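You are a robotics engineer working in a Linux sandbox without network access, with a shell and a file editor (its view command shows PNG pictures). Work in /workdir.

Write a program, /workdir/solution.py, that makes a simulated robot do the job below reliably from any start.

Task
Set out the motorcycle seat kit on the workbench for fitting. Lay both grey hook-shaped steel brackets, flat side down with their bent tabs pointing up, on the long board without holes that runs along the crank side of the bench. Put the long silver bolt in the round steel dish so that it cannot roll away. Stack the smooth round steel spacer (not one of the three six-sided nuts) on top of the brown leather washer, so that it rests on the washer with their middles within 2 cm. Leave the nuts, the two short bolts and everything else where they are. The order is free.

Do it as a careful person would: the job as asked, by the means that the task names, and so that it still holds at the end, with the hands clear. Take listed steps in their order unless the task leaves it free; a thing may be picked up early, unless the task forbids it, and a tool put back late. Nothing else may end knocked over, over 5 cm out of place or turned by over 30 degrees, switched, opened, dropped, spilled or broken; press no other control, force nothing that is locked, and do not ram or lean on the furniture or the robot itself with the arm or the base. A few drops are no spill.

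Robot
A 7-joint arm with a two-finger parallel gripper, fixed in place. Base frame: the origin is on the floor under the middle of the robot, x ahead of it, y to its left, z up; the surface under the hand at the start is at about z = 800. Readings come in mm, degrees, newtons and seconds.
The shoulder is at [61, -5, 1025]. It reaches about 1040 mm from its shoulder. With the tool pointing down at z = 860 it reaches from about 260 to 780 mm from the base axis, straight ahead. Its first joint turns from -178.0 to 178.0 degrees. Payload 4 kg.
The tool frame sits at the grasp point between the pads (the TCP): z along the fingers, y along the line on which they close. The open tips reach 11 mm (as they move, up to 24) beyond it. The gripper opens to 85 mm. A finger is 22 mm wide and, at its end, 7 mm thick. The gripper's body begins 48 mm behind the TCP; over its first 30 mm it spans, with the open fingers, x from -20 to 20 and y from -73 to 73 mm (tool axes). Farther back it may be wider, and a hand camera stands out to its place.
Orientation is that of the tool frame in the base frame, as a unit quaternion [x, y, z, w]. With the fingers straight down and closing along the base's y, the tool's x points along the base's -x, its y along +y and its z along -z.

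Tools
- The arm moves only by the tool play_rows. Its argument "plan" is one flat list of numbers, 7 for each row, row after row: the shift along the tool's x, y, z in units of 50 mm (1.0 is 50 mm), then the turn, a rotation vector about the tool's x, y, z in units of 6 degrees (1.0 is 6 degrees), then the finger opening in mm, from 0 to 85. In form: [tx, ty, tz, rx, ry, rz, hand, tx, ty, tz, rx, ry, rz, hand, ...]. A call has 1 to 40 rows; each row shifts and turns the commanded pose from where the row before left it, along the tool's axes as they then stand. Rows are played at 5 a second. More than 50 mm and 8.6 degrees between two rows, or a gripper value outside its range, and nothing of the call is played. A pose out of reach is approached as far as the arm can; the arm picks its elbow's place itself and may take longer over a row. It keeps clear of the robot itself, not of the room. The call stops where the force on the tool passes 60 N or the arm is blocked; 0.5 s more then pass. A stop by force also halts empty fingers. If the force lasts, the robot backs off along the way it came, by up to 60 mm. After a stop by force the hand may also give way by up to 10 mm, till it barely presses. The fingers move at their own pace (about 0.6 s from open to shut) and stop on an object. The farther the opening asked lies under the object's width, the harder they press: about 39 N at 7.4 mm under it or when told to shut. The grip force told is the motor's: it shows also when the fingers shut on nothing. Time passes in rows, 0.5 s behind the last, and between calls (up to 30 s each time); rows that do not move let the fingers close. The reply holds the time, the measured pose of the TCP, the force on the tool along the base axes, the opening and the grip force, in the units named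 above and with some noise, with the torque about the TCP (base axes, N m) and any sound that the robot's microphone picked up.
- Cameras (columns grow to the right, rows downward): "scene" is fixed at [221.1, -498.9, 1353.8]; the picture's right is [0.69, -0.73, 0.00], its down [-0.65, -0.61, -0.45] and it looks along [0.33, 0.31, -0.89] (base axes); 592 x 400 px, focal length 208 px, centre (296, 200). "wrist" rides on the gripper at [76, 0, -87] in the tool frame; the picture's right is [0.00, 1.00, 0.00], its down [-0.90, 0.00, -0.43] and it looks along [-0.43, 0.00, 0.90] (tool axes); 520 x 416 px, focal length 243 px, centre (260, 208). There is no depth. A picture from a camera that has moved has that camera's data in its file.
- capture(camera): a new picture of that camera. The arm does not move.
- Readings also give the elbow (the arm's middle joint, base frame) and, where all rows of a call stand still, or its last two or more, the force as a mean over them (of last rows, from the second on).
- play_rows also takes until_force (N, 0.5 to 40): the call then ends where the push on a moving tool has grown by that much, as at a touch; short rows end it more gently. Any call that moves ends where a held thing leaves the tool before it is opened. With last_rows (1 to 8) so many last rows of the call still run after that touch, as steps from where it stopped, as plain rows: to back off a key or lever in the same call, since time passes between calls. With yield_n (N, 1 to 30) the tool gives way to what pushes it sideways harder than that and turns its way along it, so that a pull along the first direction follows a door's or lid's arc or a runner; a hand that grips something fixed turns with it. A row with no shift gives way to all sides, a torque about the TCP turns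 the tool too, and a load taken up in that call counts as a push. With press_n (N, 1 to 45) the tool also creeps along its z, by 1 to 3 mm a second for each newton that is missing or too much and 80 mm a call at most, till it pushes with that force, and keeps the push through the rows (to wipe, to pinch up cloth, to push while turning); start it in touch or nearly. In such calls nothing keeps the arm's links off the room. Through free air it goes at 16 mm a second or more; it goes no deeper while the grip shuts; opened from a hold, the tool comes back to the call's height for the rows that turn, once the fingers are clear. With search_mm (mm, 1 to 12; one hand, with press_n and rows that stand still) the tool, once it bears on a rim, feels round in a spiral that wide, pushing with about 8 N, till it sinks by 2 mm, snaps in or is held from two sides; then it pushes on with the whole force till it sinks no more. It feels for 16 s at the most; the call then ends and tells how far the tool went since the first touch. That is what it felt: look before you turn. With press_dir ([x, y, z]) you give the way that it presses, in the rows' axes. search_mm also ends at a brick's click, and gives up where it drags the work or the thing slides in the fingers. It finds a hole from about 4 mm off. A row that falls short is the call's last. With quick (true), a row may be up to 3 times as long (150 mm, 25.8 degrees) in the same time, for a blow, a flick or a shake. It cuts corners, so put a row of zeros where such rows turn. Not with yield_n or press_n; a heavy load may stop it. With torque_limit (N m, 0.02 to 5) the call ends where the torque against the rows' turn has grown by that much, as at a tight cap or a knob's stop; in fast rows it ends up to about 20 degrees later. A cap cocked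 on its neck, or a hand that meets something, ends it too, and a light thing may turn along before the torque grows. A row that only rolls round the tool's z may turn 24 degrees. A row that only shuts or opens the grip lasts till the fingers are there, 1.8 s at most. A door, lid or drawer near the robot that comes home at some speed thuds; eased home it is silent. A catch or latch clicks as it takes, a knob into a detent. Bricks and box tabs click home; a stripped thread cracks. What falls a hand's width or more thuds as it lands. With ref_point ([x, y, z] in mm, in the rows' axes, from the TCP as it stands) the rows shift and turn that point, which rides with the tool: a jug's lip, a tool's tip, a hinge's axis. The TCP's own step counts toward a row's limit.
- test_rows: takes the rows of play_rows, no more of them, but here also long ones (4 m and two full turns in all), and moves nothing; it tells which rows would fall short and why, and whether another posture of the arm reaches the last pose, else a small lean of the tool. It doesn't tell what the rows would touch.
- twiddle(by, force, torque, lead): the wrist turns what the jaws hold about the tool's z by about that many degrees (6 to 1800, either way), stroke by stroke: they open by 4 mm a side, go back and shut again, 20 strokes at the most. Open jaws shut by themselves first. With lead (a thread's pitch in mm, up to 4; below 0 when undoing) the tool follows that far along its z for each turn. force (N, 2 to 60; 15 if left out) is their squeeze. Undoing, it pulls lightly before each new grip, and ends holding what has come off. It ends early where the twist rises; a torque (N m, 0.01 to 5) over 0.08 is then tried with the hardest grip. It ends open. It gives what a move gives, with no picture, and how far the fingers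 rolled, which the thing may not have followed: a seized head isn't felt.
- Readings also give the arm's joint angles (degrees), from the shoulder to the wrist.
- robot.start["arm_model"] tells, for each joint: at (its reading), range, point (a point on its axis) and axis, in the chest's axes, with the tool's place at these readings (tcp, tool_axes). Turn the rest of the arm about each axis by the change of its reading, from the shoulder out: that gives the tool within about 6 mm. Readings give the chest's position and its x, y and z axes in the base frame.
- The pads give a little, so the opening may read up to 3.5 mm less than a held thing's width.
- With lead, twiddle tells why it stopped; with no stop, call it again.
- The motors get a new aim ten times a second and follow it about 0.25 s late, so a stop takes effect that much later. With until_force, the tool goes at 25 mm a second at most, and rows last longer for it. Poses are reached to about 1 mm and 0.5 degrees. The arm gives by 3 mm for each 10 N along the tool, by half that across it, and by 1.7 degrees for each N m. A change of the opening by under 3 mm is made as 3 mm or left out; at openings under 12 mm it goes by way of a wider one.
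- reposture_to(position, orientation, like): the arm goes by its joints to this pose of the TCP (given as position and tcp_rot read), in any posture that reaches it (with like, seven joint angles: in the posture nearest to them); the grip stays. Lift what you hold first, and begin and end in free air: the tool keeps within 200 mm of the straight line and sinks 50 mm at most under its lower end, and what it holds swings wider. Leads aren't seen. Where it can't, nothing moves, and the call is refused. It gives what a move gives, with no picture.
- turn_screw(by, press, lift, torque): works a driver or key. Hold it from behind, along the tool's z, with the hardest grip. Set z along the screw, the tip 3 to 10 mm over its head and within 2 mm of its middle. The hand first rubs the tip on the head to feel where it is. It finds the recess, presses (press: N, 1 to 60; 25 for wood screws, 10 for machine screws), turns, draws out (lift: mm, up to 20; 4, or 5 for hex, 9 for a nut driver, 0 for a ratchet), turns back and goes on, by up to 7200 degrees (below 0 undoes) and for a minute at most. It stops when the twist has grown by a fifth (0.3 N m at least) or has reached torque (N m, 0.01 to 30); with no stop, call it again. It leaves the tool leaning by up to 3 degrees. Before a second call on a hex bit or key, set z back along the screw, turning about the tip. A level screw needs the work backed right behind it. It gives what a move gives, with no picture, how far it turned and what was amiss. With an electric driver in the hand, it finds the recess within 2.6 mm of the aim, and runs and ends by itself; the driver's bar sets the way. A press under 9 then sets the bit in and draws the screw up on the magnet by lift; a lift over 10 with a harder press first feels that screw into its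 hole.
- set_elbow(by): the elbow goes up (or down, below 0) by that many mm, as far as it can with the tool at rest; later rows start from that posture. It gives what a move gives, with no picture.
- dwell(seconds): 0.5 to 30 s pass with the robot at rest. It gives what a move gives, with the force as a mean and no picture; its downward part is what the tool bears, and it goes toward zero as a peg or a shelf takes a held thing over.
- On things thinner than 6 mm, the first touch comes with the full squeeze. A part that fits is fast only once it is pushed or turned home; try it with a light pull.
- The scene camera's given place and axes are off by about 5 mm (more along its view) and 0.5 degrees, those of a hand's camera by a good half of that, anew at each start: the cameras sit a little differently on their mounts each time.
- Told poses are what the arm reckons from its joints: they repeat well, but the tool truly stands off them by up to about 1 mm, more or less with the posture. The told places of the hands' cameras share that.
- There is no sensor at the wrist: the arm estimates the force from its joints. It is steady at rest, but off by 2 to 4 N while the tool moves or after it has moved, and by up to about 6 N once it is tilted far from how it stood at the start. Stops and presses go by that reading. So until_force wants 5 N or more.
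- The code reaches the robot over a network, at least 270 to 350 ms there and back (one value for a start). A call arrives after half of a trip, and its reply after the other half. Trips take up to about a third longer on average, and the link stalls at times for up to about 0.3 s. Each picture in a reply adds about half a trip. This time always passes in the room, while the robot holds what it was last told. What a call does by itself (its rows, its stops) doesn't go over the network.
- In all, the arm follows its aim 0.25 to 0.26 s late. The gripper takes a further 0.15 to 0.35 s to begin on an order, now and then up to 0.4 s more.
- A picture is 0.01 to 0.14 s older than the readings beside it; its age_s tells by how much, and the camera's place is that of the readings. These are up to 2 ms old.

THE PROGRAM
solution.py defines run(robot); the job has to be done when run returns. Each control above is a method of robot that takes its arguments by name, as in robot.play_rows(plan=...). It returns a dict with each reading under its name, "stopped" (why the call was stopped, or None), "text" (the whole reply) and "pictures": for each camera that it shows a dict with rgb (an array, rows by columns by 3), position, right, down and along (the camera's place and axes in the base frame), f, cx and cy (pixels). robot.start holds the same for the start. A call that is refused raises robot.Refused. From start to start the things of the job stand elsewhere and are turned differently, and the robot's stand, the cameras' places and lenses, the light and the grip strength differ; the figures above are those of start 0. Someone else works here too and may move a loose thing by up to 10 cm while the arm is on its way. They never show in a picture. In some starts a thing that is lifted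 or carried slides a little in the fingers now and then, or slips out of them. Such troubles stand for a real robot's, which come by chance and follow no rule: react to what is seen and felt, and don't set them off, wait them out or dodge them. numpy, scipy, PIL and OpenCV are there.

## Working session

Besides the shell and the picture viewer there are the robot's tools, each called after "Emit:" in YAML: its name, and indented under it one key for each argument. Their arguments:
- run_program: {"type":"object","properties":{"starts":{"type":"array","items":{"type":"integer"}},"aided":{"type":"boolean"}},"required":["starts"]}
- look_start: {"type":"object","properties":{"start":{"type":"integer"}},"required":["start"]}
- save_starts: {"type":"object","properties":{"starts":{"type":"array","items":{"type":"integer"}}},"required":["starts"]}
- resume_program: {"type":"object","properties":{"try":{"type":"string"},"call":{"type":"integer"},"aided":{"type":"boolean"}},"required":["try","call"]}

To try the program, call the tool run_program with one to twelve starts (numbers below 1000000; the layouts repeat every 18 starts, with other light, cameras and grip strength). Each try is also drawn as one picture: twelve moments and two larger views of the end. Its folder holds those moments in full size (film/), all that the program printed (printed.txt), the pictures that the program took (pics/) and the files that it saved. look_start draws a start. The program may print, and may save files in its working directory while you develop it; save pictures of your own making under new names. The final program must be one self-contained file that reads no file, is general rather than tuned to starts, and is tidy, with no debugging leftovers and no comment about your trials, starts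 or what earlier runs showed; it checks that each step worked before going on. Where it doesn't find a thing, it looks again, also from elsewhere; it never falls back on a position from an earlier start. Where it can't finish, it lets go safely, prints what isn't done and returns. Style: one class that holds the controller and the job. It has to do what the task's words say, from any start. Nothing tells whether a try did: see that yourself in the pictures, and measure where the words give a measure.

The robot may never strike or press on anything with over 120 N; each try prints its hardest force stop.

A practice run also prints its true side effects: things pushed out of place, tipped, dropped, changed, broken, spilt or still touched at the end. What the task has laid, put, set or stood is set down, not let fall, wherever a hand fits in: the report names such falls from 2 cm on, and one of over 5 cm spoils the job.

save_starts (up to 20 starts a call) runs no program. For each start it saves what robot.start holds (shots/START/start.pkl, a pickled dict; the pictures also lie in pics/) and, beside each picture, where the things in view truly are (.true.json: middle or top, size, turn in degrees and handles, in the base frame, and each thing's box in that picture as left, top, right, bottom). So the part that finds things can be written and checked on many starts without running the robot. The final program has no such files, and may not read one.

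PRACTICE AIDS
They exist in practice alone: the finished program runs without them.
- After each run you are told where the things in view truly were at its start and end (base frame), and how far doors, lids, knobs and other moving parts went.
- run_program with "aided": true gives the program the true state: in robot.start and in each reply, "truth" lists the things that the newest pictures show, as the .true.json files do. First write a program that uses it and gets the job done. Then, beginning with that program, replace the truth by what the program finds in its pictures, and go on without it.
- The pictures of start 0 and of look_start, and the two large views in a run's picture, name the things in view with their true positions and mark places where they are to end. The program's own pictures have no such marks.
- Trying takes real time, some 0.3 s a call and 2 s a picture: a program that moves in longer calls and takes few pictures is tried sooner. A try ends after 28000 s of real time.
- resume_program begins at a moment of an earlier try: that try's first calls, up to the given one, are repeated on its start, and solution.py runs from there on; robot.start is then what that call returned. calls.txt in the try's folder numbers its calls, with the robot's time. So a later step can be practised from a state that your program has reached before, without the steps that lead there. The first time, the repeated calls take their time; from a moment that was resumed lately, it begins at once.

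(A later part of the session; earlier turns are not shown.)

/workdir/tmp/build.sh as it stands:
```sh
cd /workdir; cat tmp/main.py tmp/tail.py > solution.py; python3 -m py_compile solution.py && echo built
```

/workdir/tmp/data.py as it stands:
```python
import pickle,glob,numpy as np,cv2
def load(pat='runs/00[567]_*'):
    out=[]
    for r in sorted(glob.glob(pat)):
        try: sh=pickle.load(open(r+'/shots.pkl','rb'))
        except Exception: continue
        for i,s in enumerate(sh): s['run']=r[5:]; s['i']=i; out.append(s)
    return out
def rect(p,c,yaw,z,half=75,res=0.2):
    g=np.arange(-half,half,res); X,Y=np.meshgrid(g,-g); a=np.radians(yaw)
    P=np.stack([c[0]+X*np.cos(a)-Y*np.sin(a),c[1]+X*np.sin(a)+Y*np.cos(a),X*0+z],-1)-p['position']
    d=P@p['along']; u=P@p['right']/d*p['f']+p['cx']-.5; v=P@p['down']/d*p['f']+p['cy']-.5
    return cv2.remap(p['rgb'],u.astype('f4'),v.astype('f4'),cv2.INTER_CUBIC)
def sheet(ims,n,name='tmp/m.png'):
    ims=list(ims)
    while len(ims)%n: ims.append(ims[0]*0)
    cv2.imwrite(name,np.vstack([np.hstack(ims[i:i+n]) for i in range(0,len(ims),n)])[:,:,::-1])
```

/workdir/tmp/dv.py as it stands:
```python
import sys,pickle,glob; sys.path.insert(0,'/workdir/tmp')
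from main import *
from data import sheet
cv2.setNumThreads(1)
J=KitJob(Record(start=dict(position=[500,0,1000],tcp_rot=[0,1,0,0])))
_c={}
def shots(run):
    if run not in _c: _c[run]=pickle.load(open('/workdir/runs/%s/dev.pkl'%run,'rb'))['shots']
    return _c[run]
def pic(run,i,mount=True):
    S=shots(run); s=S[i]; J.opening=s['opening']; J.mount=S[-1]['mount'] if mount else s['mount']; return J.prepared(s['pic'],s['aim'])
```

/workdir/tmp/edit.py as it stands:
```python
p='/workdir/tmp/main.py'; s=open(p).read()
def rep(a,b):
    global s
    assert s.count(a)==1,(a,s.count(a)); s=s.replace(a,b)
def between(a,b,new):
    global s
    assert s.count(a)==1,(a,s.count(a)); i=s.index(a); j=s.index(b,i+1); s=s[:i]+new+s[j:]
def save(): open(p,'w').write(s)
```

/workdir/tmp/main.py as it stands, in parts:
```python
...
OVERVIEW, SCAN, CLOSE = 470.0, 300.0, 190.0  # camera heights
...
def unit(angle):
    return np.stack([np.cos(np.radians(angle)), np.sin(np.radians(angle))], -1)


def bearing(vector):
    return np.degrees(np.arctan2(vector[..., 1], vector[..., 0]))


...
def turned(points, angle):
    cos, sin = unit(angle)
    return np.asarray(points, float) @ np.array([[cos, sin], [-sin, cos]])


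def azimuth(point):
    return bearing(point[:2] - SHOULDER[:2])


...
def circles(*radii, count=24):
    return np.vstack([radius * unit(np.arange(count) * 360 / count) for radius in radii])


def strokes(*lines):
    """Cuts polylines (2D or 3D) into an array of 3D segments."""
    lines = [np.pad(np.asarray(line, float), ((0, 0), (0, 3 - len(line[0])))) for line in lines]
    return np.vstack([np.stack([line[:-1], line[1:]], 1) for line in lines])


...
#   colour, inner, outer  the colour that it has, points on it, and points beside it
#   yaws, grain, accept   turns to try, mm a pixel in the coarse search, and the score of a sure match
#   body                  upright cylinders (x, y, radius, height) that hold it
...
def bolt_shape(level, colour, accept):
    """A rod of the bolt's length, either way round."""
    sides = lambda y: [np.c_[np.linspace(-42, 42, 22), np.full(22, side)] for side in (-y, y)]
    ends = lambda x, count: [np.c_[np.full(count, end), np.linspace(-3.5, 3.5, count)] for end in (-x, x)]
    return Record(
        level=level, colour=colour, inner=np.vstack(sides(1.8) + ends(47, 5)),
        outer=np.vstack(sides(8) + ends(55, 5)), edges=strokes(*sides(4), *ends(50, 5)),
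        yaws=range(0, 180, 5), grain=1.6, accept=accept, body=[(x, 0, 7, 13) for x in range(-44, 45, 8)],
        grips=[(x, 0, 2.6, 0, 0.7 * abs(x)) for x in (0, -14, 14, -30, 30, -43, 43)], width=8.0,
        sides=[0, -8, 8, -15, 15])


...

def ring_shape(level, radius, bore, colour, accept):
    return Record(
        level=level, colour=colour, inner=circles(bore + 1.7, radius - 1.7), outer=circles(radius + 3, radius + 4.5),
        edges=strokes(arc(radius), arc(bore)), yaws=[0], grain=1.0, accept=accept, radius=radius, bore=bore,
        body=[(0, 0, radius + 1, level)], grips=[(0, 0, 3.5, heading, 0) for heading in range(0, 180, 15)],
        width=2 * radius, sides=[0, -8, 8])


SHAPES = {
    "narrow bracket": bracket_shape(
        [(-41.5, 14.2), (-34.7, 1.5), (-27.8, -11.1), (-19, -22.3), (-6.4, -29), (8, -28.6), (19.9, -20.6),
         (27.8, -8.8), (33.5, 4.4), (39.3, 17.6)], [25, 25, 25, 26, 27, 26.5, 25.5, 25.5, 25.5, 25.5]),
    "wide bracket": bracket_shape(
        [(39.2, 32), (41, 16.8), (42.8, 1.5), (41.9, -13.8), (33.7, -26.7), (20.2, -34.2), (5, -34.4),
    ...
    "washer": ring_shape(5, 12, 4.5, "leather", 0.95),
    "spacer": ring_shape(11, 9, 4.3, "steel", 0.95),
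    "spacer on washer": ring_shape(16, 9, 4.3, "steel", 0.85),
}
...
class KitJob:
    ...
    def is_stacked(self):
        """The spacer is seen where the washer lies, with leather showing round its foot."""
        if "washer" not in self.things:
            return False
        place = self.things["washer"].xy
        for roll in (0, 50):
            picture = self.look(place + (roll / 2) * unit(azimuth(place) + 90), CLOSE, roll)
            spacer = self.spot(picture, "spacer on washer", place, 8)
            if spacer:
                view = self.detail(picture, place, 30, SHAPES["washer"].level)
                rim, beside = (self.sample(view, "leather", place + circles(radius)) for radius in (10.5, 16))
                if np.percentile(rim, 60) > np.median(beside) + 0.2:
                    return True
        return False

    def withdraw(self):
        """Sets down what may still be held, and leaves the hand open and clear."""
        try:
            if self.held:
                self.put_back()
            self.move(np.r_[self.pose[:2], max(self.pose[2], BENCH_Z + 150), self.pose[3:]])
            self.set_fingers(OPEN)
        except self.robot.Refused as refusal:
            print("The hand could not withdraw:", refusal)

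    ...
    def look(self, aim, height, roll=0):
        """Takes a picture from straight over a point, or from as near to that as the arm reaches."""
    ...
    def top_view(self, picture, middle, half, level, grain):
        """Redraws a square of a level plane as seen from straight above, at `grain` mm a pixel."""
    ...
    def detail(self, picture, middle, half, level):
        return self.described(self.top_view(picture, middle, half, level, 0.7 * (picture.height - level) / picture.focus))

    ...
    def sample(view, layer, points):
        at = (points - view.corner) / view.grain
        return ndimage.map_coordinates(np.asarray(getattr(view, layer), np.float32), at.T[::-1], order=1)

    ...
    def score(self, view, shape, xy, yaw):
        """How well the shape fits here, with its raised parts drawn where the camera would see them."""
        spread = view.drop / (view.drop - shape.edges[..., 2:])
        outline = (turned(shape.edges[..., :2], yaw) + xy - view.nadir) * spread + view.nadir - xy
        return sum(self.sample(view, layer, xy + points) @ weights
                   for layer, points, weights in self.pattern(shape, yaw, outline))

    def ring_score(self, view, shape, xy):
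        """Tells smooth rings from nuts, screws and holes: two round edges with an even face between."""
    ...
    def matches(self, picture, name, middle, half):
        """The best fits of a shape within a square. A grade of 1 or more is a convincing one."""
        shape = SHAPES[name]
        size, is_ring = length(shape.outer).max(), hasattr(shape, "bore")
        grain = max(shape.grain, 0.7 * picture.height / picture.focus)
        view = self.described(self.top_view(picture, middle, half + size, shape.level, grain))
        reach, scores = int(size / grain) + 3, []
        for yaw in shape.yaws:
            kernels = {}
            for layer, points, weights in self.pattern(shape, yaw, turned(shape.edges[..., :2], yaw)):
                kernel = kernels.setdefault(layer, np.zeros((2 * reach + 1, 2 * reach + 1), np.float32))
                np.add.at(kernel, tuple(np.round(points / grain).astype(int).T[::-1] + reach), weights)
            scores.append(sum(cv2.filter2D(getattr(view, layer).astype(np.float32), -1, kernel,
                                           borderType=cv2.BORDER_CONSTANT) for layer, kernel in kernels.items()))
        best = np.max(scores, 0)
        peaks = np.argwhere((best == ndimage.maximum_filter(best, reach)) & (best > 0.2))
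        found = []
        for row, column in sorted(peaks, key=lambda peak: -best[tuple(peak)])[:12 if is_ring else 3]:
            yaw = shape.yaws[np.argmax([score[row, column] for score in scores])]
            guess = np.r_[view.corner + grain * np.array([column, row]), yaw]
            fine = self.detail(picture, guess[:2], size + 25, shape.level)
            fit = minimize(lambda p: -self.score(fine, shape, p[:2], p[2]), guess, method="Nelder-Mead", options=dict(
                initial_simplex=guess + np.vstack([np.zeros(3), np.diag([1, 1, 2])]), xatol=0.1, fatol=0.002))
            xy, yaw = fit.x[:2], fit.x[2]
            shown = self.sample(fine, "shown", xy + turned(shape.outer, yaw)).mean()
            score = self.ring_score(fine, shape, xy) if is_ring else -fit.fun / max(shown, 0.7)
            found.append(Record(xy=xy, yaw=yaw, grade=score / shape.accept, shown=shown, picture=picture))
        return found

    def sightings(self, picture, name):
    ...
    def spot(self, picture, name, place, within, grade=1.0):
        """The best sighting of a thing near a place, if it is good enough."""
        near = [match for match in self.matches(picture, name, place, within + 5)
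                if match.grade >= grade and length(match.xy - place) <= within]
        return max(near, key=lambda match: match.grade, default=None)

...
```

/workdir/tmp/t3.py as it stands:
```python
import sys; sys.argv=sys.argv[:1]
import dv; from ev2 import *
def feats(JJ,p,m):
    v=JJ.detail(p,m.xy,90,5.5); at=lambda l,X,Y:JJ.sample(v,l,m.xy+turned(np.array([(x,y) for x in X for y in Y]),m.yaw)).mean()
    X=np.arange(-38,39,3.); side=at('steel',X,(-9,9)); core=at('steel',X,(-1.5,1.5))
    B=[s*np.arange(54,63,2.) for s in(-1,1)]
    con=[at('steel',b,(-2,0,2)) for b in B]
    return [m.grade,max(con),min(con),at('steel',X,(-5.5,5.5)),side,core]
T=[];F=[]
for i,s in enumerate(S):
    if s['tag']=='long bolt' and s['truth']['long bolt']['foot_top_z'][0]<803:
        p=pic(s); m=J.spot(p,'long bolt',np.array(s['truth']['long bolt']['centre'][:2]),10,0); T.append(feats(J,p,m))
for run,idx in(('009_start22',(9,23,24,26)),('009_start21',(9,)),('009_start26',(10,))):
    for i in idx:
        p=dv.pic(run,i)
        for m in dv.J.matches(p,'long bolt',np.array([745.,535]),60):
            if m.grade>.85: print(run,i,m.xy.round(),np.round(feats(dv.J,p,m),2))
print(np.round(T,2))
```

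```bash
cd /workdir; cat > tmp/e9.py <<'E'
from edit import *
rep('''        outer=np.vstack(sides(8) + ends(55, 5)), edges=strokes(*sides(4), *ends(50, 5)),
''','''        outer=np.vstack(sides(8) + ends(55, 5)), edges=strokes(*sides(4), *ends(50, 5)),
        bounds=[np.vstack(sides(5.5)), *ends(58, 5)] if colour else [],
''')
rep('''#   yaws, grain, accept   turns''','''#   bounds                patches that a longer or wider look-alike would cover
#   yaws, grain, accept   turns''')
rep('''            score = self.ring_score(fine, shape, xy) if is_ring else -fit.fun / max(shown, 0.7)
''','''            score = self.ring_score(fine, shape, xy) if is_ring else -fit.fun / max(shown, 0.7)
            for patch in getattr(shape, "bounds", []):
                score -= 0.8 * max(self.sample(fine, shape.colour, xy + turned(patch, yaw)).mean(), 0)
''')
save()
E
cd tmp; python3 e9.py; cd ..; python3 tmp/t3.py | head -8; python3 tmp/ev2.py "long bolt"; grep -n "is_in_place spacer" -A8 runs/009_start25/log.txt | head -40
```

```text
[[ 1.44 -0.44 -0.46 -0.22 -0.47  0.5 ]
 [ 1.45 -0.5  -0.5  -0.23 -0.5   0.5 ]
 [ 1.51 -0.49 -0.5  -0.43 -0.5   0.5 ]
 [ 1.54 -0.49 -0.5  -0.44 -0.5   0.5 ]
 [ 1.37 -0.15 -0.5  -0.46 -0.5   0.5 ]
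 [ 1.37 -0.2  -0.5  -0.46 -0.5   0.5 ]
 [ 1.48 -0.49 -0.5  -0.42 -0.5   0.5 ]
 [ 1.51 -0.5  -0.5  -0.41 -0.5   0.5 ]
long bolt 1.13 s/pic
  high 32 true 0.00(71) 0.00(164) 0.00(244) 0.00(280) med 1.07(107) false 1.59(145) 1.58(430) 1.41(355) 1.39(391) err 7.8 [0.9 2.2] 
  mid 36 true 0.00(112) 0.79(249) 0.82(6) 1.05(322) med 1.34(283) false 1.36(112) 1.01(77) 0.98(39) 0.98(247) err 6.2 [0.6 2.2] 
  near 31 true 1.17(323) 1.20(515) 1.20(211) 1.24(529) med 1.38(565) false 1.01(22) 0.99(529) 0.94(493) 0.92(229) err 6.4 [0.5 1.4] 
  nadir 31 true 1.17(323) 1.20(515) 1.20(211) 1.24(529) med 1.38(565) false 0.63(341) 0.56(78) 0.54(565) 0.54(399) err 6.4 [0.5 1.4] 
116: > is_in_place spacer t=208
117-  . look [668.2, -503.2] 190.0 0 = pic21 
118-  . spot pic21 spacer on washer [668.2, -503.2] 8 = None 
119-  . look [684.1, -483.9] 190.0 50 = pic22 
120-  . spot pic22 spacer on washer [668.2, -503.2] 8 = None 
121: < is_in_place spacer = False 
122- > locate spacer t=213
123-  . look [668.2, -503.2] 201.0 0 = pic23 
124-  . look [450.0, -450.0] 300.0 = pic24 
125-  . look [770.0, -230.0] 300.0 = pic25 
126-  . look [639.0, -485.0] 201.0 50 = pic26 
127-  . look [480.0, -200.0] 300.0 = pic27 
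128-  . look [636.1, -50.6] 201.0 0 = pic28 
129-  . look [578.6, -700.5] 201.0 0 = pic29 
--
177:> is_in_place spacer t=382
178- . look [668.2, -503.2] 190.0 0 = pic62 
179- . spot pic62 spacer on washer [668.2, -503.2] 8 = None 
180- . look [684.1, -483.9] 190.0 50 = pic63 
181- . spot pic63 spacer on washer [668.2, -503.2] 8 = None 
182:< is_in_place spacer = False 
183-> set_out spacer t=388
184- > locate spacer t=388
185-  . look [668.2, -503.2] 201.0 0 = pic64 
186-  . look [470.0, -380.0] 300.0 = pic65 
187-  . look [820.0, -270.0] 300.0 = pic66 
188-  . look [570.0, -710.0] 300.0 = pic67 
189-  . look [642.9, -478.3] 201.0 50 = pic68 
190-  . look [573.6, -711.8] 201.0 0 = pic69 
```

```bash
cd /workdir; cat > tmp/t4.py <<'E'
import dv; from dv import *
ims=[]
for i in (21,22,23,26,62,63):
    p=pic('009_start25',i); v=J.top_view(p,np.array([668.2,-503.2]),40,10,0.25)
    ims.append(np.clip(v.rgb,0,255).astype(np.uint8))
top=np.vstack([np.hstack(ims[:3]),np.hstack(ims[3:])])
big=shots('009_start25')[21]['pic']['rgb']; big=cv2.resize(np.asarray(big,np.uint8),(800,640))
cv2.imwrite('/workdir/tmp/m.png',np.hstack([top,big])[...,::-1])
E
python3 tmp/t4.py
```

```text
(no output)
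```

View /workdir/tmp/m.png

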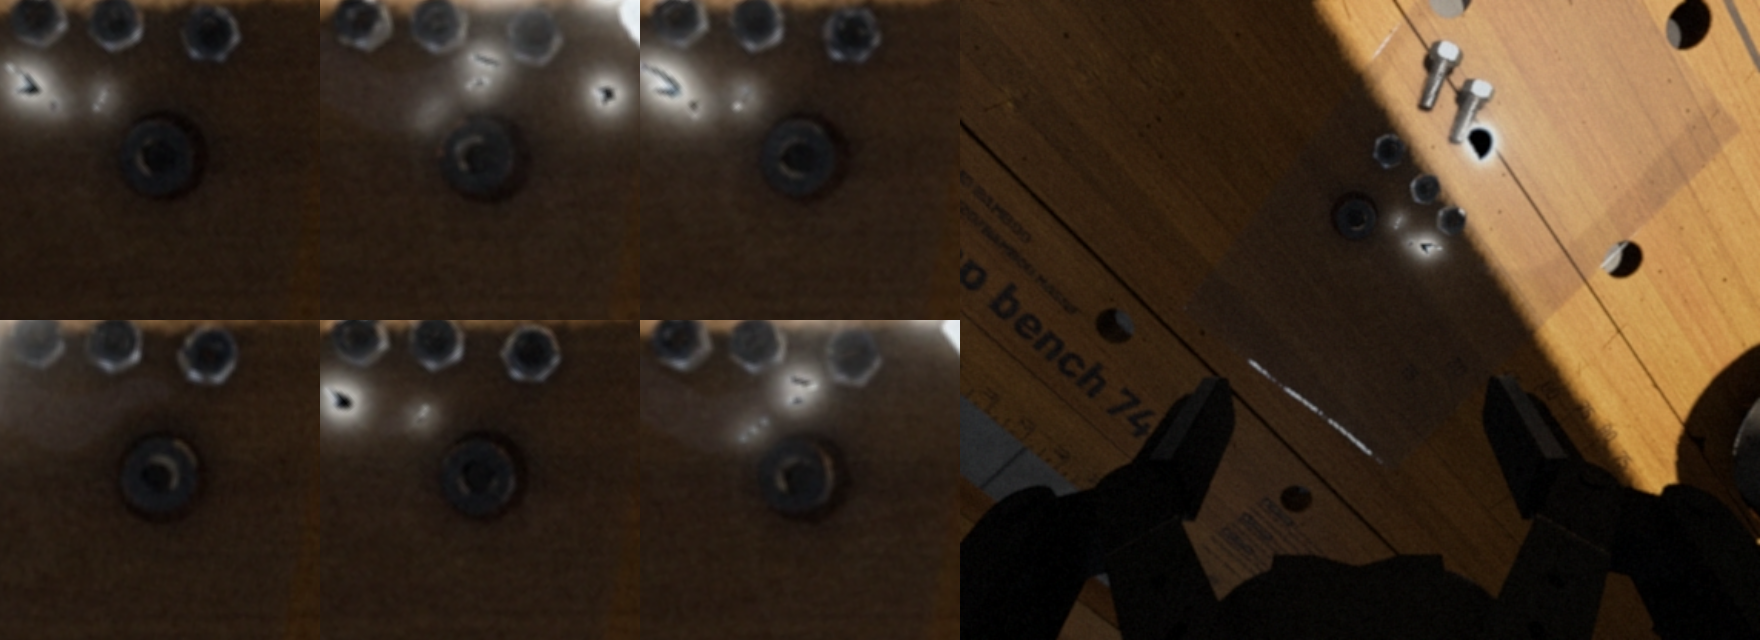

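```bash
cd /workdir; cat > tmp/t4.py <<'E'
import sys; sys.argv=sys.argv[:1]
import dv; from ev2 import *
sh=SHAPES['spacer on washer']
def f(JJ,p,w):
    m=JJ.spot(p,'spacer on washer',w,8,-9)
    if not m: return None
    v=JJ.detail(p,m.xy,40,16); v5=JJ.detail(p,w,30,5)
    at=lambda l,r:JJ.sample(v,l,m.xy+circles(r))
    d=unit(2*bearing(circles(1))+180); e=lambda r:np.mean(at('cos',r)*d[:,0]+at('sin',r)*d[:,1])
    rim,beside=(JJ.sample(v5,'leather',w+circles(r)) for r in(10.5,16))
    lr,lb=(JJ.sample(v5,'light',w+circles(r)) for r in(10.8,16))
    ws=JJ.spot(p,'washer',w,140,0)
    return np.round([m.grade,JJ.score(v,sh,m.xy,0),e(9),e(4.3),np.percentile(at('steel',6.6),25),np.percentile(rim,60)-np.median(beside),np.median(lr-lb),np.exp(np.median(lb)),ws.grade if ws else 0],2)
for i in (21,22,23,26,62,63): print(i,f(dv.J,dv.pic('009_start25',i),np.array([668.2,-503.2])))
out={}
for i,s in enumerate(S):
    t=s['tag']; T=s['truth']
    if t in('steel spacer','leather washer') and 'leather washer' in T:
        key='stacked' if 'steel spacer' in T and T['steel spacer']['foot_top_z'][0]>803 else 'bare washer' if t=='leather washer' else 'bare spacer'
        w=np.array(T['steel spacer' if key!='bare washer' else 'leather washer']['centre'][:2])
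        r=f(J,pic(s),w)
        if r is not None: out.setdefault(key,[]).append(r)
for k,v in out.items(): print(k,len(v)); print(np.percentile(v,[0,50,100],axis=0).round(2))
E
python3 tmp/t4.py
```

```text
21 [ 6.900e-01  1.300e+00  5.500e-01  4.000e-01  5.000e-01  3.000e-02
 -3.900e-01  3.238e+01  1.000e-01]
22 [ 0.21  0.95  0.38  0.38  0.5  -0.06 -0.36 38.97  0.11]
23 [ 0.56  1.28  0.74  0.27  0.5   0.06 -0.32 37.75  0.  ]
26 [ 0.89  1.44  0.6   0.52  0.5   0.13 -0.3  32.13  0.  ]
62 [ 0.59  1.24  0.42  0.33  0.5   0.15 -0.37 33.97  0.06]
63 [ 0.35  0.99  0.46  0.29  0.5   0.08 -0.41 36.8   0.  ]
bare washer 16
[[-6.0000e-02  2.8000e-01  5.0000e-02  7.0000e-02 -5.0000e-01  3.4000e-01
  -2.3000e-01  4.8920e+01  1.3000e+00]
 [ 1.6000e-01  4.0000e-01  1.6000e-01  6.9000e-01 -5.0000e-01  4.8000e-01
  -1.4000e-01  1.3638e+02  1.4900e+00]
 [ 2.9000e-01  4.8000e-01  3.7000e-01  8.0000e-01 -5.0000e-01  6.0000e-01
  -4.0000e-02  2.0520e+02  1.5900e+00]]
bare spacer 31
[[ 1.4900e+00  1.6400e+00  7.4000e-01  7.5000e-01  5.0000e-01 -5.0000e-02
  -2.2000e-01  4.8910e+01  0.0000e+00]
 [ 1.7300e+00  1.8900e+00  8.8000e-01  9.3000e-01  5.0000e-01  9.0000e-02
  -1.3000e-01  9.1300e+01  7.0000e-02]
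 [ 1.8400e+00  1.9500e+00  9.3000e-01  9.6000e-01  5.0000e-01  3.0000e-01
   2.0000e-02  2.0052e+02  1.6300e+00]]
stacked 15
[[ 1.4900e+00  1.6300e+00  8.4000e-01  7.2000e-01  5.0000e-01 -7.0000e-02
  -4.3000e-01  5.0540e+01  0.0000e+00]
 [ 1.8000e+00  1.9300e+00  9.3000e-01  9.6000e-01  5.0000e-01  2.2000e-01
  -1.4000e-01  1.4506e+02  0.0000e+00]
 [ 1.8800e+00  1.9600e+00  9.7000e-01  9.7000e-01  5.0000e-01  4.8000e-01
  -3.0000e-02  1.9980e+02  2.7000e-01]]
```

```bash
cd /workdir; cat > tmp/e10.py <<'E'
from edit import *
between('''        """The spacer is seen where the washer lies''','''    def withdraw''','''        """The spacer is seen where the washer lay, and the washer has not slid out from under it."""
        if "washer" not in self.things:
            return False
        place = self.things["washer"].xy
        for roll in (0, 50):
            picture = self.look(place + (roll / 2) * unit(azimuth(place) + 90), CLOSE, roll)
            if self.spot(picture, "spacer on washer", place, 8):
                return not self.spot(picture, "washer", place, 150)
        return False

''')
rep('''def ring_shape(level, radius, bore, colour, accept):
''','''def ring_shape(level, radius, bore, colour, accept, among_nuts=True):
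''')
rep('''accept=accept, radius=radius, bore=bore,
        body=[(0, 0, radius + 1, level)], grips''','''accept=accept, radius=radius, bore=bore,
        among_nuts=among_nuts, body=[(0, 0, radius + 1, level)], grips''')
rep('''ring_shape(11, 9, 4.3, "steel", 0.95)''','''ring_shape(11, 9, 4.3, "steel", 0.85)''')
rep('''ring_shape(16, 9, 4.3, "steel", 0.85)''','''ring_shape(16, 9, 4.3, "steel", 0.8, among_nuts=False)''')
rep('''hasattr(shape, "bore")''','''getattr(shape, "among_nuts", False)''')
save()
E
cd tmp; python3 e10.py; cd ..; sh tmp/build.sh; python3 tmp/ev3.py | grep -v hover; python3 tmp/ev2.py spacer,washer; grep -h "< locate spacer" runs/00[89]*/log.txt | head -40
```

```text
built
bare washer 16 0.39(324,1.0) 0.45(476,1.0) 0.46(79,1.0) 0.48(516,1.0) 0.49(212,1.0) ... 0.60(115) 0.60(151) 0.98(10)
bare washer rim 16 0.37(516,0.0) 0.38(212,0.0) 0.40(44,0.0) 0.43(288,0.0) 0.45(364,0.0) ... 0.58(79) 0.60(10) 0.62(552)
bare spacer 31 2.06(45,1.0) 2.14(63,1.0) 2.15(401,1.0) 2.16(419,1.0) 2.22(383,1.0) ... 2.43(253) 2.43(325) 2.44(347)
bare spacer rim 31 0.10(325,0.0) 0.13(116,0.0) 0.14(347,0.0) 0.15(134,0.0) 0.16(28,0.0) ... 0.38(437) 0.40(152) 0.49(98)
empty dish 16 0.00(12,0.0) 0.00(174,0.0) 0.00(214,0.0) 0.00(290,0.0) 0.00(326,0.0) ... 0.82(366) 0.84(153) 0.84(438)
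bolt in dish 15 1.17(133,1.0) 1.33(418,1.0) 1.36(97,1.0) 1.37(234,1.0) 1.37(458,1.0) ... 1.49(194) 1.50(270) 1.51(498)
stacked 15 2.04(33,1.0) 2.27(276,1.0) 2.37(68,1.0) 2.37(352,1.0) 2.37(388,1.0) ... 2.45(200) 2.45(424) 2.45(504)
stacked rim 15 0.33(68,0.0) 0.36(312,0.0) 0.38(240,0.0) 0.40(103,0.0) 0.41(200,0.0) ... 0.53(388) 0.57(576) 0.60(139)
dest steel parts dish 13 1.10(496,0.6) 1.12(192,0.6) 1.41(304,0.6) 1.47(95,0.8) 1.52(131,0.7) ... 1.81(232) 1.82(532) 1.83(380)
dest leather washer 13 1.29(350,1.0) 1.41(238,1.0) 1.41(538,1.0) 1.45(386,1.0) 1.50(310,1.0) ... 1.57(422) 1.58(462) 1.61(274)
spacer 0.19 s/pic
  high 34 true 0.46(71) 0.52(2) 0.87(428) 0.91(143) med 1.49(142) false 1.20(1) 1.00(38) 0.99(543) 0.97(142) err 7.4  
  mid 36 true 0.39(359) 0.57(360) 0.81(77) 1.02(148) med 1.63(170) false 0.97(541) 0.91(541) 0.90(241) 0.88(207) err 7.5  
  near 57 true 0.73(81) 1.05(97) 1.08(372) 1.27(366) med 1.75(152) false 0.80(516) 0.79(212) 0.79(240) 0.79(540) err 7.6  
  nadir 31 true 1.56(365) 1.57(383) 1.60(45) 1.62(11) med 1.78(195) false 0.80(516) 0.79(212) 0.79(240) 0.79(540) err 5.6  
washer 0.20 s/pic
  high 25 true 0.49(280) 0.51(107) 0.66(315) 0.70(143) med 1.10(71) false 1.20(543) 1.10(394) 1.09(355) 1.09(544) err 9.4  
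  mid 30 true 0.96(148) 0.97(433) 1.12(207) 1.12(511) med 1.41(471) false 1.17(577) 1.10(550) 1.06(149) 1.04(434) err 5.9  
  near 32 true 1.30(324) 1.32(323) 1.37(288) 1.40(327) med 1.52(10) false 1.00(554) 0.87(153) 0.87(438) 0.72(270) err 5.9  
  nadir 20 true 1.30(324) 1.32(323) 1.37(288) 1.43(212) med 1.50(79) false 0.26(98) 0.20(367) 0.16(524) 0.16(9) err 5.3  
< locate spacer = True <[507.5, -530.2] y-1 g1.59 s1.00>
 < locate spacer = True <[579.6, -575.7] y1 g1.64 s1.00>
< locate spacer = True <[828.8, -254.9] y8 g1.56 s1.00>
< locate spacer = True <[442.4, -474.1] y5 g1.59 s1.00>
< locate spacer = True <[506.8, -538.4] y-2 g1.60 s1.00>
< locate spacer = True <[390.9, -441.9] y-0 g1.58 s1.00>
 < locate spacer = True <[605.4, -603.5] y1 g1.67 s1.00>
< locate spacer = True <[772.5, -257.8] y4 g1.53 s1.00>
 < locate spacer = False None
 < locate spacer = True <[866.9, 83.8] y-5 g1.11 s1.00>
 < locate spacer = True <[870.8, 81.0] y-1 g1.13 s1.00>
< locate spacer = True <[705.6, -214.0] y1 g1.55 s1.00>
< locate spacer = True <[103.4, -564.9] y0 g1.59 s1.00>
< locate spacer = True <[356.7, -540.4] y-3 g1.43 s1.00>
 < locate spacer = False None
 < locate spacer = False None
< locate spacer = True <[672.9, -254.5] y-2 g1.56 s1.00>
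 < locate spacer = False None
 < locate spacer = True <[812.9, 73.5] y0 g1.08 s1.00>
< locate spacer = True <[777.3, -92.3] y-1 g1.59 s1.00>
< locate spacer = True <[700.2, -193.1] y-0 g1.55 s1.00>
< locate spacer = True <[738.0, -78.8] y5 g1.64 s1.00>
< locate spacer = True <[831.9, -42.5] y0 g1.63 s1.00>
```

```bash
cd /workdir; sed -i 's/ring_shape(16, 9, 4.3, "steel", 0.8, among/ring_shape(16, 9, 4.3, "steel", 0.9, among/' tmp/main.py; sh tmp/build.sh
```

```text
built
```

Emit:
run_program:
  starts: [19,20,21,22,25,26]
  aided: true

```text
start 19: the program ran to its end; ended at 303 s after 151 calls; force stops 0; side effects: none; picture: runs/010_start19/film.png
truly, at the start (base frame, mm): right seat bracket middle [421.0, -497.0, 816.0], turned 3.0 degrees; bench front strip top [896.0, -60.0, 800.0], turned 180.0 degrees; left seat bracket middle [637.0, -432.0, 816.0], turned 180.0 degrees; long bolt middle [636.0, -484.0, 806.0], turned -78.0 degrees; steel parts dish middle [400.0, -640.0, 821.0], turned 180.0 degrees; steel spacer middle [509.0, -539.0, 805.0], turned 75.0 degrees; leather washer middle [588.0, -541.0, 803.0], turned 143.0 degrees; bench dog middle [338.0, -759.0, 796.0], turned -177.0 degrees
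truly, at the end (base frame, mm): right seat bracket middle [430.0, -92.0, 816.0], turned 15.0 degrees; bench front strip top [896.0, -60.0, 800.0], turned 180.0 degrees; left seat bracket middle [588.0, -91.0, 816.0], turned -75.0 degrees; long bolt middle [399.0, -640.0, 819.0], turned -152.0 degrees; steel parts dish middle [400.0, -640.0, 821.0], turned 180.0 degrees; steel spacer middle [588.0, -543.0, 810.0], turned 62.0 degrees; leather washer middle [589.0, -542.0, 803.0], turned 142.0 degrees; lock nut middle [640.0, -541.0, 805.0], turned -160.0 degrees; zip bag middle [639.0, -538.0, 800.0], its own corners [[698.0, -403.0, 801.0], [546.0, -424.0, 801.0], [580.0, -669.0, 801.0], [732.0, -648.0, 801.0]], 100% lying open; lock nut middle [660.0, -541.0, 805.0], turned -142.0 degrees; lock nut middle [684.0, -538.0, 805.0], turned -172.0 degrees; short bolt middle [672.0, -575.0, 806.0], turned -151.0 degrees; short bolt middle [692.0, -572.0, 806.0], turned -149.0 degrees; vice jaw middle [633.0, -326.0, 789.0], slid to 0.0 (shut -2.0, open 65.0); bench dog middle [549.0, -762.0, 796.0], turned -179.0 degrees; bench dog middle [727.0, -759.0, 796.0], turned 178.0 degrees
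truly, parts that move: right vice crank turns from -144 (shut) to 4680 (open) degrees: 0 at the start, 0 to 0 on the way, 0 at the end; vice jaw slides from -2 (shut) to 65 (open) mm: 0 at the start, 0 to 0 on the way, 0 at the end; left vice crank turns from -144 (shut) to 4680 (open) degrees: -0 at the start, -0 to -0 on the way, -0 at the end
The kit is set out.
pics 34 cpu 35

start 20: the program ran to its end; ended at 217 s after 100 calls; force stops 0; side effects: none; picture: runs/010_start20/film.png
truly, at the start (base frame, mm): right seat bracket middle [490.0, -469.0, 816.0], turned 180.0 degrees; bench front strip top [896.0, -60.0, 800.0], turned 180.0 degrees; left seat bracket middle [637.0, -432.0, 816.0], turned 180.0 degrees; long bolt middle [636.0, -484.0, 806.0], turned -78.0 degrees; steel parts dish middle [354.0, -630.0, 821.0], turned 95.0 degrees; leather washer middle [605.0, -601.0, 803.0], turned -133.0 degrees; right vice crank middle [318.0, -3.0, 739.0], turned to 0.0 degrees (shut -144.0, open 4680.0); vice jaw middle [633.0, -326.0, 789.0], slid to 0.0 (shut -2.0, open 65.0)
truly, at the end (base frame, mm): right seat bracket middle [479.0, -97.0, 816.0], turned -164.0 degrees; bench front strip top [896.0, -60.0, 800.0], turned 180.0 degrees; long bolt middle [353.0, -629.0, 819.0], turned -155.0 degrees; steel parts dish middle [354.0, -630.0, 821.0], turned 95.0 degrees; steel spacer middle [605.0, -602.0, 810.0], turned 82.0 degrees; leather washer middle [607.0, -601.0, 803.0], turned -139.0 degrees; lock nut middle [638.0, -539.0, 805.0], turned -160.0 degrees; zip bag middle [638.0, -536.0, 801.0], its own corners [[693.0, -400.0, 801.0], [542.0, -425.0, 801.0], [583.0, -669.0, 807.0], [733.0, -644.0, 802.0]],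 100% lying open; lock nut middle [658.0, -538.0, 805.0], turned -141.0 degrees; short bolt middle [671.0, -572.0, 806.0], turned -148.0 degrees; lock nut middle [682.0, -534.0, 805.0], turned -172.0 degrees; short bolt middle [691.0, -569.0, 806.0], turned -148.0 degrees; bench dog middle [549.0, -762.0, 796.0], turned -179.0 degrees; bench dog middle [727.0, -759.0, 796.0], turned 178.0 degrees; vice jaw middle [633.0, -326.0, 789.0], slid to 0.0 (shut -2.0, open 65.0); bench dog middle [338.0, -759.0, 796.0], turned -177.0 degrees
truly, parts that move: right vice crank turns from -144 (shut) to 4680 (open) degrees: 0 at the start, 0 to 0 on the way, 0 at the end; vice jaw slides from -2 (shut) to 65 (open) mm: 0 at the start, 0 to 0 on the way, 0 at the end
The kit is set out.
pics 25 cpu 31

start 21: the program ran to its end; ended at 420 s after 189 calls; force stops 0; side effects: none; picture: runs/010_start21/film.png
truly, at the start (base frame, mm): right seat bracket middle [694.0, -163.0, 816.0], turned -137.0 degrees; bench front strip top [310.0, 346.0, 800.0], turned -90.0 degrees; left seat bracket middle [681.0, 87.0, 816.0], turned -90.0 degrees; long bolt middle [734.0, 86.0, 806.0], turned 12.0 degrees; steel parts dish middle [862.0, -114.0, 821.0], turned 4.0 degrees; steel spacer middle [774.0, -259.0, 805.0], turned 99.0 degrees; leather washer middle [860.0, 80.0, 803.0], turned 116.0 degrees; right vice crank middle [253.0, -232.0, 739.0], turned to 0.0 degrees (shut -144.0, open 4680.0)
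truly, at the end (base frame, mm): right seat bracket middle [331.0, -178.0, 816.0], turned 175.0 degrees; bench front strip top [310.0, 346.0, 800.0], turned -90.0 degrees; left seat bracket middle [332.0, 59.0, 816.0], turned -55.0 degrees; long bolt middle [867.0, -113.0, 819.0], turned 82.0 degrees; steel parts dish middle [862.0, -114.0, 821.0], turned 4.0 degrees; steel spacer middle [857.0, 83.0, 810.0], turned 123.0 degrees; leather washer middle [859.0, 81.0, 803.0], turned 116.0 degrees; lock nut middle [789.0, 88.0, 805.0], turned -70.0 degrees; lock nut middle [788.0, 108.0, 805.0], turned -52.0 degrees; zip bag middle [786.0, 88.0, 800.0], its own corners [[650.0, 144.0, 801.0], [674.0, -7.0, 801.0], [918.0, 31.0, 801.0], [895.0, 182.0, 801.0]], 100% lying open; short bolt middle [822.0, 121.0, 806.0], turned -59.0 degrees; lock nut middle [785.0, 132.0, 805.0], turned -82.0 degrees; short bolt middle [819.0, 141.0, 806.0], turned -60.0 degrees; bench dog middle [1011.0, -1.0, 796.0], turned -89.0 degrees; bench dog middle [1009.0, 177.0, 796.0], turned -92.0 degrees; vice jaw middle [576.0, 83.0, 789.0], slid to 0.0 (shut -2.0, open 65.0)
truly, parts that move: right vice crank turns from -144 (shut) to 4680 (open) degrees: 0 at the start, 0 to 0 on the way, 0 at the end; vice jaw slides from -2 (shut) to 65 (open) mm: 0 at the start, 0 to 0 on the way, 0 at the end; left vice crank turns from -144 (shut) to 4680 (open) degrees: 0 at the start, 0 to 0 on the way, 0 at the end
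The kit is set out.
pics 69 cpu 81

start 22: the program ran to its end; ended at 244 s after 106 calls; force stops 0; side effects: none; picture: runs/010_start22/film.png
truly, at the start (base frame, mm): right seat bracket middle [705.0, -47.0, 816.0], turned -9.0 degrees; bench front strip top [310.0, 346.0, 800.0], turned -90.0 degrees; left seat bracket middle [681.0, 87.0, 816.0], turned -90.0 degrees; long bolt middle [734.0, 87.0, 806.0], turned 12.0 degrees; steel parts dish middle [877.0, -157.0, 821.0], turned 105.0 degrees; steel spacer middle [711.0, -214.0, 805.0], turned 124.0 degrees; leather washer middle [899.0, 71.0, 803.0], turned 178.0 degrees; left vice crank middle [253.0, 399.0, 739.0], turned to 0.0 degrees (shut -144.0, open 4680.0); vice jaw middle [576.0, 83.0, 789.0], slid to 0.0 (shut -2.0, open 65.0)
truly, at the end (base frame, mm): right seat bracket middle [320.0, -93.0, 816.0], turned 11.0 degrees; bench front strip top [310.0, 346.0, 800.0], turned -90.0 degrees; left seat bracket middle [257.0, 183.0, 816.0], turned -38.0 degrees; long bolt middle [877.0, -156.0, 819.0], turned 79.0 degrees; steel parts dish middle [877.0, -157.0, 821.0], turned 105.0 degrees; steel spacer middle [899.0, 71.0, 811.0], turned 128.0 degrees; leather washer middle [899.0, 71.0, 803.0], turned 178.0 degrees; short bolt middle [822.0, 121.0, 806.0], turned -59.0 degrees; lock nut middle [789.0, 88.0, 805.0], turned -70.0 degrees; short bolt middle [819.0, 141.0, 806.0], turned -60.0 degrees; lock nut middle [788.0, 108.0, 805.0], turned -52.0 degrees; zip bag middle [786.0, 88.0, 800.0], its own corners [[650.0, 144.0, 801.0], [674.0, -7.0, 801.0], [918.0, 31.0, 801.0], [895.0, 182.0, 801.0]], 100% lying open; lock nut middle [785.0, 132.0, 805.0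], turned -82.0 degrees; bench dog middle [1011.0, -1.0, 796.0], turned -89.0 degrees; bench dog middle [1009.0, 177.0, 796.0], turned -92.0 degrees; vice jaw middle [576.0, 83.0, 789.0], slid to 0.0 (shut -2.0, open 65.0)
truly, parts that move: left vice crank turns from -144 (shut) to 4680 (open) degrees: 0 at the start, 0 to 0 on the way, 0 at the end; vice jaw slides from -2 (shut) to 65 (open) mm: 0 at the start, 0 to 0 on the way, 0 at the end; right vice crank turns from -144 (shut) to 4680 (open) degrees: 0 at the start, 0 to 0 on the way, 0 at the end
The kit is set out.
pics 28 cpu 40

start 25: the program ran to its end; ended at 259 s after 119 calls; force stops 0; side effects: none; picture: runs/010_start25/film.png
truly, at the start (base frame, mm): right seat bracket middle [425.0, -440.0, 816.0], turned 100.0 degrees; bench front strip top [896.0, -60.0, 800.0], turned 180.0 degrees; left seat bracket middle [637.0, -432.0, 816.0], turned 180.0 degrees; long bolt middle [636.0, -484.0, 806.0], turned -78.0 degrees; steel parts dish middle [400.0, -640.0, 821.0], turned 180.0 degrees; steel spacer middle [358.0, -542.0, 805.0], turned -50.0 degrees; leather washer middle [669.0, -503.0, 803.0], turned 180.0 degrees
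truly, at the end (base frame, mm): right seat bracket middle [419.0, -87.0, 816.0], turned -163.0 degrees; left seat bracket middle [624.0, -90.0, 816.0], turned -76.0 degrees; long bolt middle [393.0, -626.0, 819.0], turned -74.0 degrees; steel parts dish middle [400.0, -640.0, 821.0], turned 180.0 degrees; steel spacer middle [668.0, -505.0, 808.0], turned -41.0 degrees; leather washer middle [674.0, -522.0, 803.0], turned -178.0 degrees; lock nut middle [637.0, -539.0, 805.0], turned -160.0 degrees; zip bag middle [637.0, -536.0, 800.0], its own corners [[690.0, -398.0, 801.0], [539.0, -425.0, 801.0], [582.0, -669.0, 801.0], [733.0, -642.0, 801.0]], 100% lying open; lock nut middle [657.0, -538.0, 805.0], turned -142.0 degrees; lock nut middle [683.0, -538.0, 805.0], turned -164.0 degrees; short bolt middle [671.0, -572.0, 806.0], turned -149.0 degrees; short bolt middle [691.0, -569.0, 806.0], turned -150.0 degrees; vice jaw middle [633.0, -326.0, 789.0], slid to 0.0 (shut -2.0, open 65.0); bench dog middle [549.0, -762.0, 796.0], turned -179.0 degrees; bench dog middle [338.0, -759.0, 796.0], turned -177.0 degrees
truly, parts that move: right vice crank turns from -144 (shut) to 4680 (open) degrees: -0 at the start, -0 to -0 on the way, 0 at the end; vice jaw slides from -2 (shut) to 65 (open) mm: -0 at the start, -0 to -0 on the way, 0 at the end; left vice crank turns from -144 (shut) to 4680 (open) degrees: 0 at the start, 0 to 0 on the way, 0 at the end
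The kit is set out.
pics 29 cpu 36

start 26: the program ran to its end; ended at 304 s after 129 calls; force stops 0; side effects: none; picture: runs/010_start26/film.png
truly, at the start (base frame, mm): right seat bracket middle [739.0, -171.0, 816.0], turned 170.0 degrees; bench front strip top [310.0, 346.0, 800.0], turned -90.0 degrees; left seat bracket middle [681.0, 87.0, 816.0], turned -90.0 degrees; long bolt middle [734.0, 86.0, 806.0], turned 12.0 degrees; steel parts dish middle [890.0, -150.0, 821.0], turned -90.0 degrees; steel spacer middle [673.0, -254.0, 805.0], turned -175.0 degrees; leather washer middle [841.0, 67.0, 803.0], turned 118.0 degrees; vice jaw middle [576.0, 83.0, 789.0], slid to 0.0 (shut -2.0, open 65.0); lock nut middle [785.0, 132.0, 805.0], turned -82.0 degrees; lock nut middle [788.0, 108.0, 805.0], turned -52.0 degrees; zip bag middle [786.0, 88.0, 800.0], its own corners [[650.0, 144.0, 800.0], [674.0, -7.0, 801.0], [918.0, 31.0, 801.0], [895.0, 182.0, 801.0]], 100% lying open; lock nut middle [789.0, 88.0, 805.0], turned -70.0 degrees; short bolt middle [819.0, 141.0, 806.0], turned -60.0 degrees; short bolt middle [822.0, 121.0, 806.0], turned -59.0 degrees
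truly, at the end (base frame, mm): right seat bracket middle [340.0, -168.0, 816.0], turned 180.0 degrees; bench front strip top [310.0, 346.0, 800.0], turned -90.0 degrees; left seat bracket middle [331.0, 91.0, 816.0], turned -48.0 degrees; long bolt middle [891.0, -152.0, 819.0], turned 78.0 degrees; steel parts dish middle [890.0, -150.0, 821.0], turned -90.0 degrees; steel spacer middle [842.0, 67.0, 810.0], turned 155.0 degrees; leather washer middle [841.0, 67.0, 803.0], turned 116.0 degrees; lock nut middle [789.0, 88.0, 805.0], turned -70.0 degrees; zip bag middle [786.0, 88.0, 801.0], its own corners [[650.0, 144.0, 801.0], [674.0, -7.0, 801.0], [918.0, 31.0, 802.0], [895.0, 182.0, 801.0]], 100% lying open; lock nut middle [788.0, 108.0, 805.0], turned -52.0 degrees; lock nut middle [785.0, 132.0, 805.0], turned -82.0 degrees; short bolt middle [823.0, 121.0, 806.0], turned -59.0 degrees; short bolt middle [819.0, 141.0, 806.0], turned -60.0 degrees; vice jaw middle [576.0, 83.0, 789.0], slid to 0.0 (shut -2.0, open 65.0); bench dog middle [1011.0, -1.0, 796.0], turned -89.0 degrees; bench dog middle [1009.0, 177.0, 796.0], turned -92.0 degrees
truly, parts that move: vice jaw slides from -2 (shut) to 65 (open) mm: 0 at the start, 0 to 0 on the way, 0 at the end; left vice crank turns from -144 (shut) to 4680 (open) degrees: 0 at the start, 0 to 0 on the way, 0 at the end; right vice crank turns from -144 (shut) to 4680 (open) degrees: 0 at the start, 0 to 0 on the way, 0 at the end
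The kit is set out.
pics 39 cpu 55
```

```bash
cd /workdir; python3 tmp/sum.py 010; grep -n "set_out spacer" -A45 runs/010_start25/log.txt | cut -c1-200; tail -42 runs/010_start25/calls.txt | cut -c1-260
```

```text
010_start19 pics 34 cpu 35 ming 1.41 spot 1.08 td 0.0,0.0,1.3,0.0,0.0,0.0,0.0,-0.9,0.0,0.4,0.0,0.0 straighten 1 pickfail:narrow SLIP deliverfail SLIP deliverfail SLIP deliverfail nospot:washer nospot:washer
010_start20 pics 25 cpu 31 ming 1.36 spot 1.38 td 0.0,-0.2,0.0,-0.3,0.0,-0.2,0.0,0.0 straighten 1 nospot:washer nospot:washer
010_start21 pics 69 cpu 81 ming 1.02 spot 1.05 td 0.0,-0.9,0.0,0.4,0.0,2.6,0.0,0.0 straighten 1 notfound:long nospot:washer nospot:washer
010_start22 pics 28 cpu 40 ming 1.13 spot 1.18 td 0.0,-0.7,0.0,0.3,0.0,0.8,0.0,0.0 straighten 1 nospot:washer nospot:washer
010_start25 pics 29 cpu 36 ming 1.23 spot 1.15 td 0.0,0.0,0.2,0.0,0.5,0.0,0.0,0.0,0.0 straighten 1 SLIP pickfail:narrow short pickfail:long SLIP deliverfail nospot:washer nospot:washer
010_start26 pics 39 cpu 55 ming 1.06 spot 1.15 td 0.0,1.6,0.0,2.8,0.0,1.8,0.0,0.0 straighten 1 nospot:washer nospot:washer
102:> set_out spacer t=208
103- . goal_for spacer = [666.5, -498.7] 
104- > pick spacer [666.5, -498.7] t=208
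105-  . plan_grip spacer [666.5, -498.7] 0.0 = ([356.3, -537.5, 829.9, 284.9, 20.0, 0.0],33) 
106-  . spot pic22 spacer [357.1, -540.4] 12 0.7 = <[356.9, -541.8] y0 g1.43 s1.00> 
107-  . feel_down [356.1, -538.8, 829.9, 284.9, 20.0, 0.0] 50 = 0.0 
108- < pick spacer [666.5, -498.7] = True 
109- > deliver [666.5, -498.7] t=220
110-  . spot pic23 washer [666.5, -498.7] 12 0.7 = <[667.7, -502.3] y0 g1.15 s1.00> 
111-  . feel_down [666.6, -499.4, 835.5, -69.4, 20.0, 0.0] 20 = 0.0 
112- < deliver [666.5, -498.7] = True 
113- > is_in_place spacer t=237
114-  . look [667.7, -502.3] 190.0 0 = pic24 
115-  . spot pic24 spacer on washer [667.7, -502.3] 8 = <[666.2, -503.6] y3 g1.93 s1.00> 
116-  . spot pic24 washer [667.7, -502.3] 150 = None 
117- < is_in_place spacer = True 
118:< set_out spacer = True 
119-> is_in_place narrow bracket t=239
120- > locate narrow bracket t=239
121-  . look [625.3, -88.3] 194.0 0 = pic25 
122- < locate narrow bracket = True <[624.9, -88.4] y285 g1.66 s1.00>
123-< is_in_place narrow bracket = True 
124-> is_in_place wide bracket t=243
125- > locate wide bracket t=243
126-  . look [419.8, -90.1] 194.0 0 = pic26 
127- < locate wide bracket = True <[419.2, -89.8] y195 g1.66 s1.00>
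128-< is_in_place wide bracket = True 
129-> is_in_place long bolt t=246
130- > locate dish t=246
131-  . look [398.6, -639.4] 232.0 0 = pic27 
132- < locate dish = True <[398.8, -638.9] y-1 g1.77 s1.00>
133- . spot pic27 bolt in dish [398.8, -638.9] 30 = <[385.8, -625.2] y14 g1.18 s1.00> 
134-< is_in_place long bolt = True 
135-> is_in_place spacer t=251
136- . look [667.7, -502.3] 190.0 0 = pic28 
137- . spot pic28 spacer on washer [667.7, -502.3] 8 = <[666.2, -503.8] y4 g1.90 s1.00> 
138- . spot pic28 washer [667.7, -502.3] 150 = None 
139-< is_in_place spacer = True 
78 185.5 s capture
79 187.3 s play_rows
80 188.7 s play_rows
81 193.2 s play_rows
82 194.8 s play_rows
83 197.2 s play_rows
84 200.4 s play_rows
85 200.8 s capture
86 201.9 s play_rows
87 203.3 s play_rows
88 204.3 s play_rows
89 206.4 s play_rows
90 208.0 s play_rows
91 208.4 s capture
92 210.7 s play_rows
93 211.0 s capture
94 212.7 s play_rows
95 213.8 s play_rows
96 218.3 s play_rows
97 220.0 s play_rows
98 222.3 s play_rows
99 225.5 s play_rows
100 225.8 s capture
101 227.1 s play_rows
102 228.3 s play_rows
103 229.3 s play_rows
104 232.4 s play_rows
105 233.8 s play_rows
106 235.3 s play_rows
107 236.8 s play_rows
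108 238.6 s play_rows
109 238.9 s capture
110 242.9 s play_rows
111 243.2 s capture
112 246.5 s play_rows
113 246.9 s capture
114 251.4 s play_rows
115 251.7 s capture
116 255.1 s play_rows
117 255.4 s capture
118 257.7 s play_rows
119 258.7 s play_rows
```

```bash
cd /workdir; cat > tmp/t4.py <<'E'
import dv; from dv import *
ims=[]
S=shots('010_start25')
for i,s in enumerate(S):
    t=s['truth']
    if i>=15 and 'leather washer' in t: print(i,s['pose'].round(1),[ (n,np.round(t[n]['centre'],1).tolist(),t[n].get('foot_top_z')) for n in('leather washer','steel spacer') if n in t])
for i in (23,24,28):
    p=pic('010_start25',i); v=J.top_view(p,np.array([668.2,-505.2]),50,8,0.25)
    ims.append(np.clip(255*(np.maximum(v.rgb,0)/255)**.6,0,255).astype(np.uint8))
big=cv2.resize(np.asarray(S[23]['pic']['rgb'],np.uint8),(500,400))
cv2.imwrite('/workdir/tmp/m.png',np.hstack(ims+[big])[...,::-1])
E
python3 tmp/t4.py
```

```text
15 [ 438.7 -475.8  896.  -110.     0.     0. ] [('leather washer', [669.0, -503.0, 803.0], [801.0, 805.0]), ('steel spacer', [358.0, -542.0, 805.0], [800.0, 811.0])]
16 [362.  -75.5 895.1 -14.   10.    0. ] [('leather washer', [669.0, -503.0, 803.0], [801.0, 805.0]), ('steel spacer', [358.0, -542.0, 805.0], [800.0, 811.0])]
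17 [ 630.5 -481.6  899.2   11.    25.     0. ] [('leather washer', [669.0, -503.0, 803.0], [801.0, 805.0]), ('steel spacer', [358.0, -542.0, 805.0], [800.0, 811.0])]
18 [ 589.8 -442.4  896.6  -39.9   10.     0. ] [('leather washer', [669.0, -503.0, 803.0], [801.0, 805.0]), ('steel spacer', [358.0, -542.0, 805.0], [800.0, 811.0])]
19 [ 633.3 -485.7  899.2   11.7   25.     0. ] [('leather washer', [669.0, -503.0, 803.0], [801.0, 805.0]), ('steel spacer', [358.0, -542.0, 805.0], [800.0, 811.0])]
20 [ 373.4 -592.3  881.2  -62.1   25.     0. ] [('leather washer', [669.0, -503.0, 803.0], [801.0, 805.0]), ('steel spacer', [358.0, -542.0, 805.0], [800.0, 811.0])]
21 [ 370.8 -585.7  933.1  -62.    10.     0. ] [('leather washer', [669.0, -503.0, 803.0], [801.0, 805.0]), ('steel spacer', [358.0, -542.0, 805.0], [800.0, 811.0])]
22 [ 356.3 -537.5  899.9  -75.1   20.     0. ] [('leather washer', [669.0, -503.0, 803.0], [801.0, 805.0]), ('steel spacer', [358.0, -542.0, 805.0], [800.0, 811.0])]
23 [ 649.6 -453.7  855.9  -69.4   20.     0. ] [('leather washer', [669.0, -503.0, 803.0], [801.0, 805.0]), ('steel spacer', [651.0, -456.0, 832.0], [827.0, 838.0])]
24 [ 621.7 -464.2  891.1  -39.6   10.     0. ] [('leather washer', [674.0, -522.0, 803.0], [800.0, 806.0]), ('steel spacer', [668.0, -505.0, 808.0], [799.0, 818.0])]
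25 [566.2 -79.1 895.1  -8.9  10.    0. ] [('leather washer', [674.0, -522.0, 803.0], [800.0, 806.0]), ('steel spacer', [668.0, -505.0, 808.0], [799.0, 818.0])]
26 [361.9 -75.6 895.1 -14.1  10.    0. ] [('leather washer', [674.0, -522.0, 803.0], [800.0, 806.0]), ('steel spacer', [668.0, -505.0, 808.0], [799.0, 818.0])]
27 [ 370.6 -586.6  933.1  -62.1   10.     0. ] [('leather washer', [674.0, -522.0, 803.0], [800.0, 806.0]), ('steel spacer', [668.0, -505.0, 808.0], [799.0, 818.0])]
28 [ 621.7 -464.2  891.1  -39.6   10.     0. ] [('leather washer', [674.0, -522.0, 803.0], [800.0, 806.0]), ('steel spacer', [668.0, -505.0, 808.0], [799.0, 818.0])]
```

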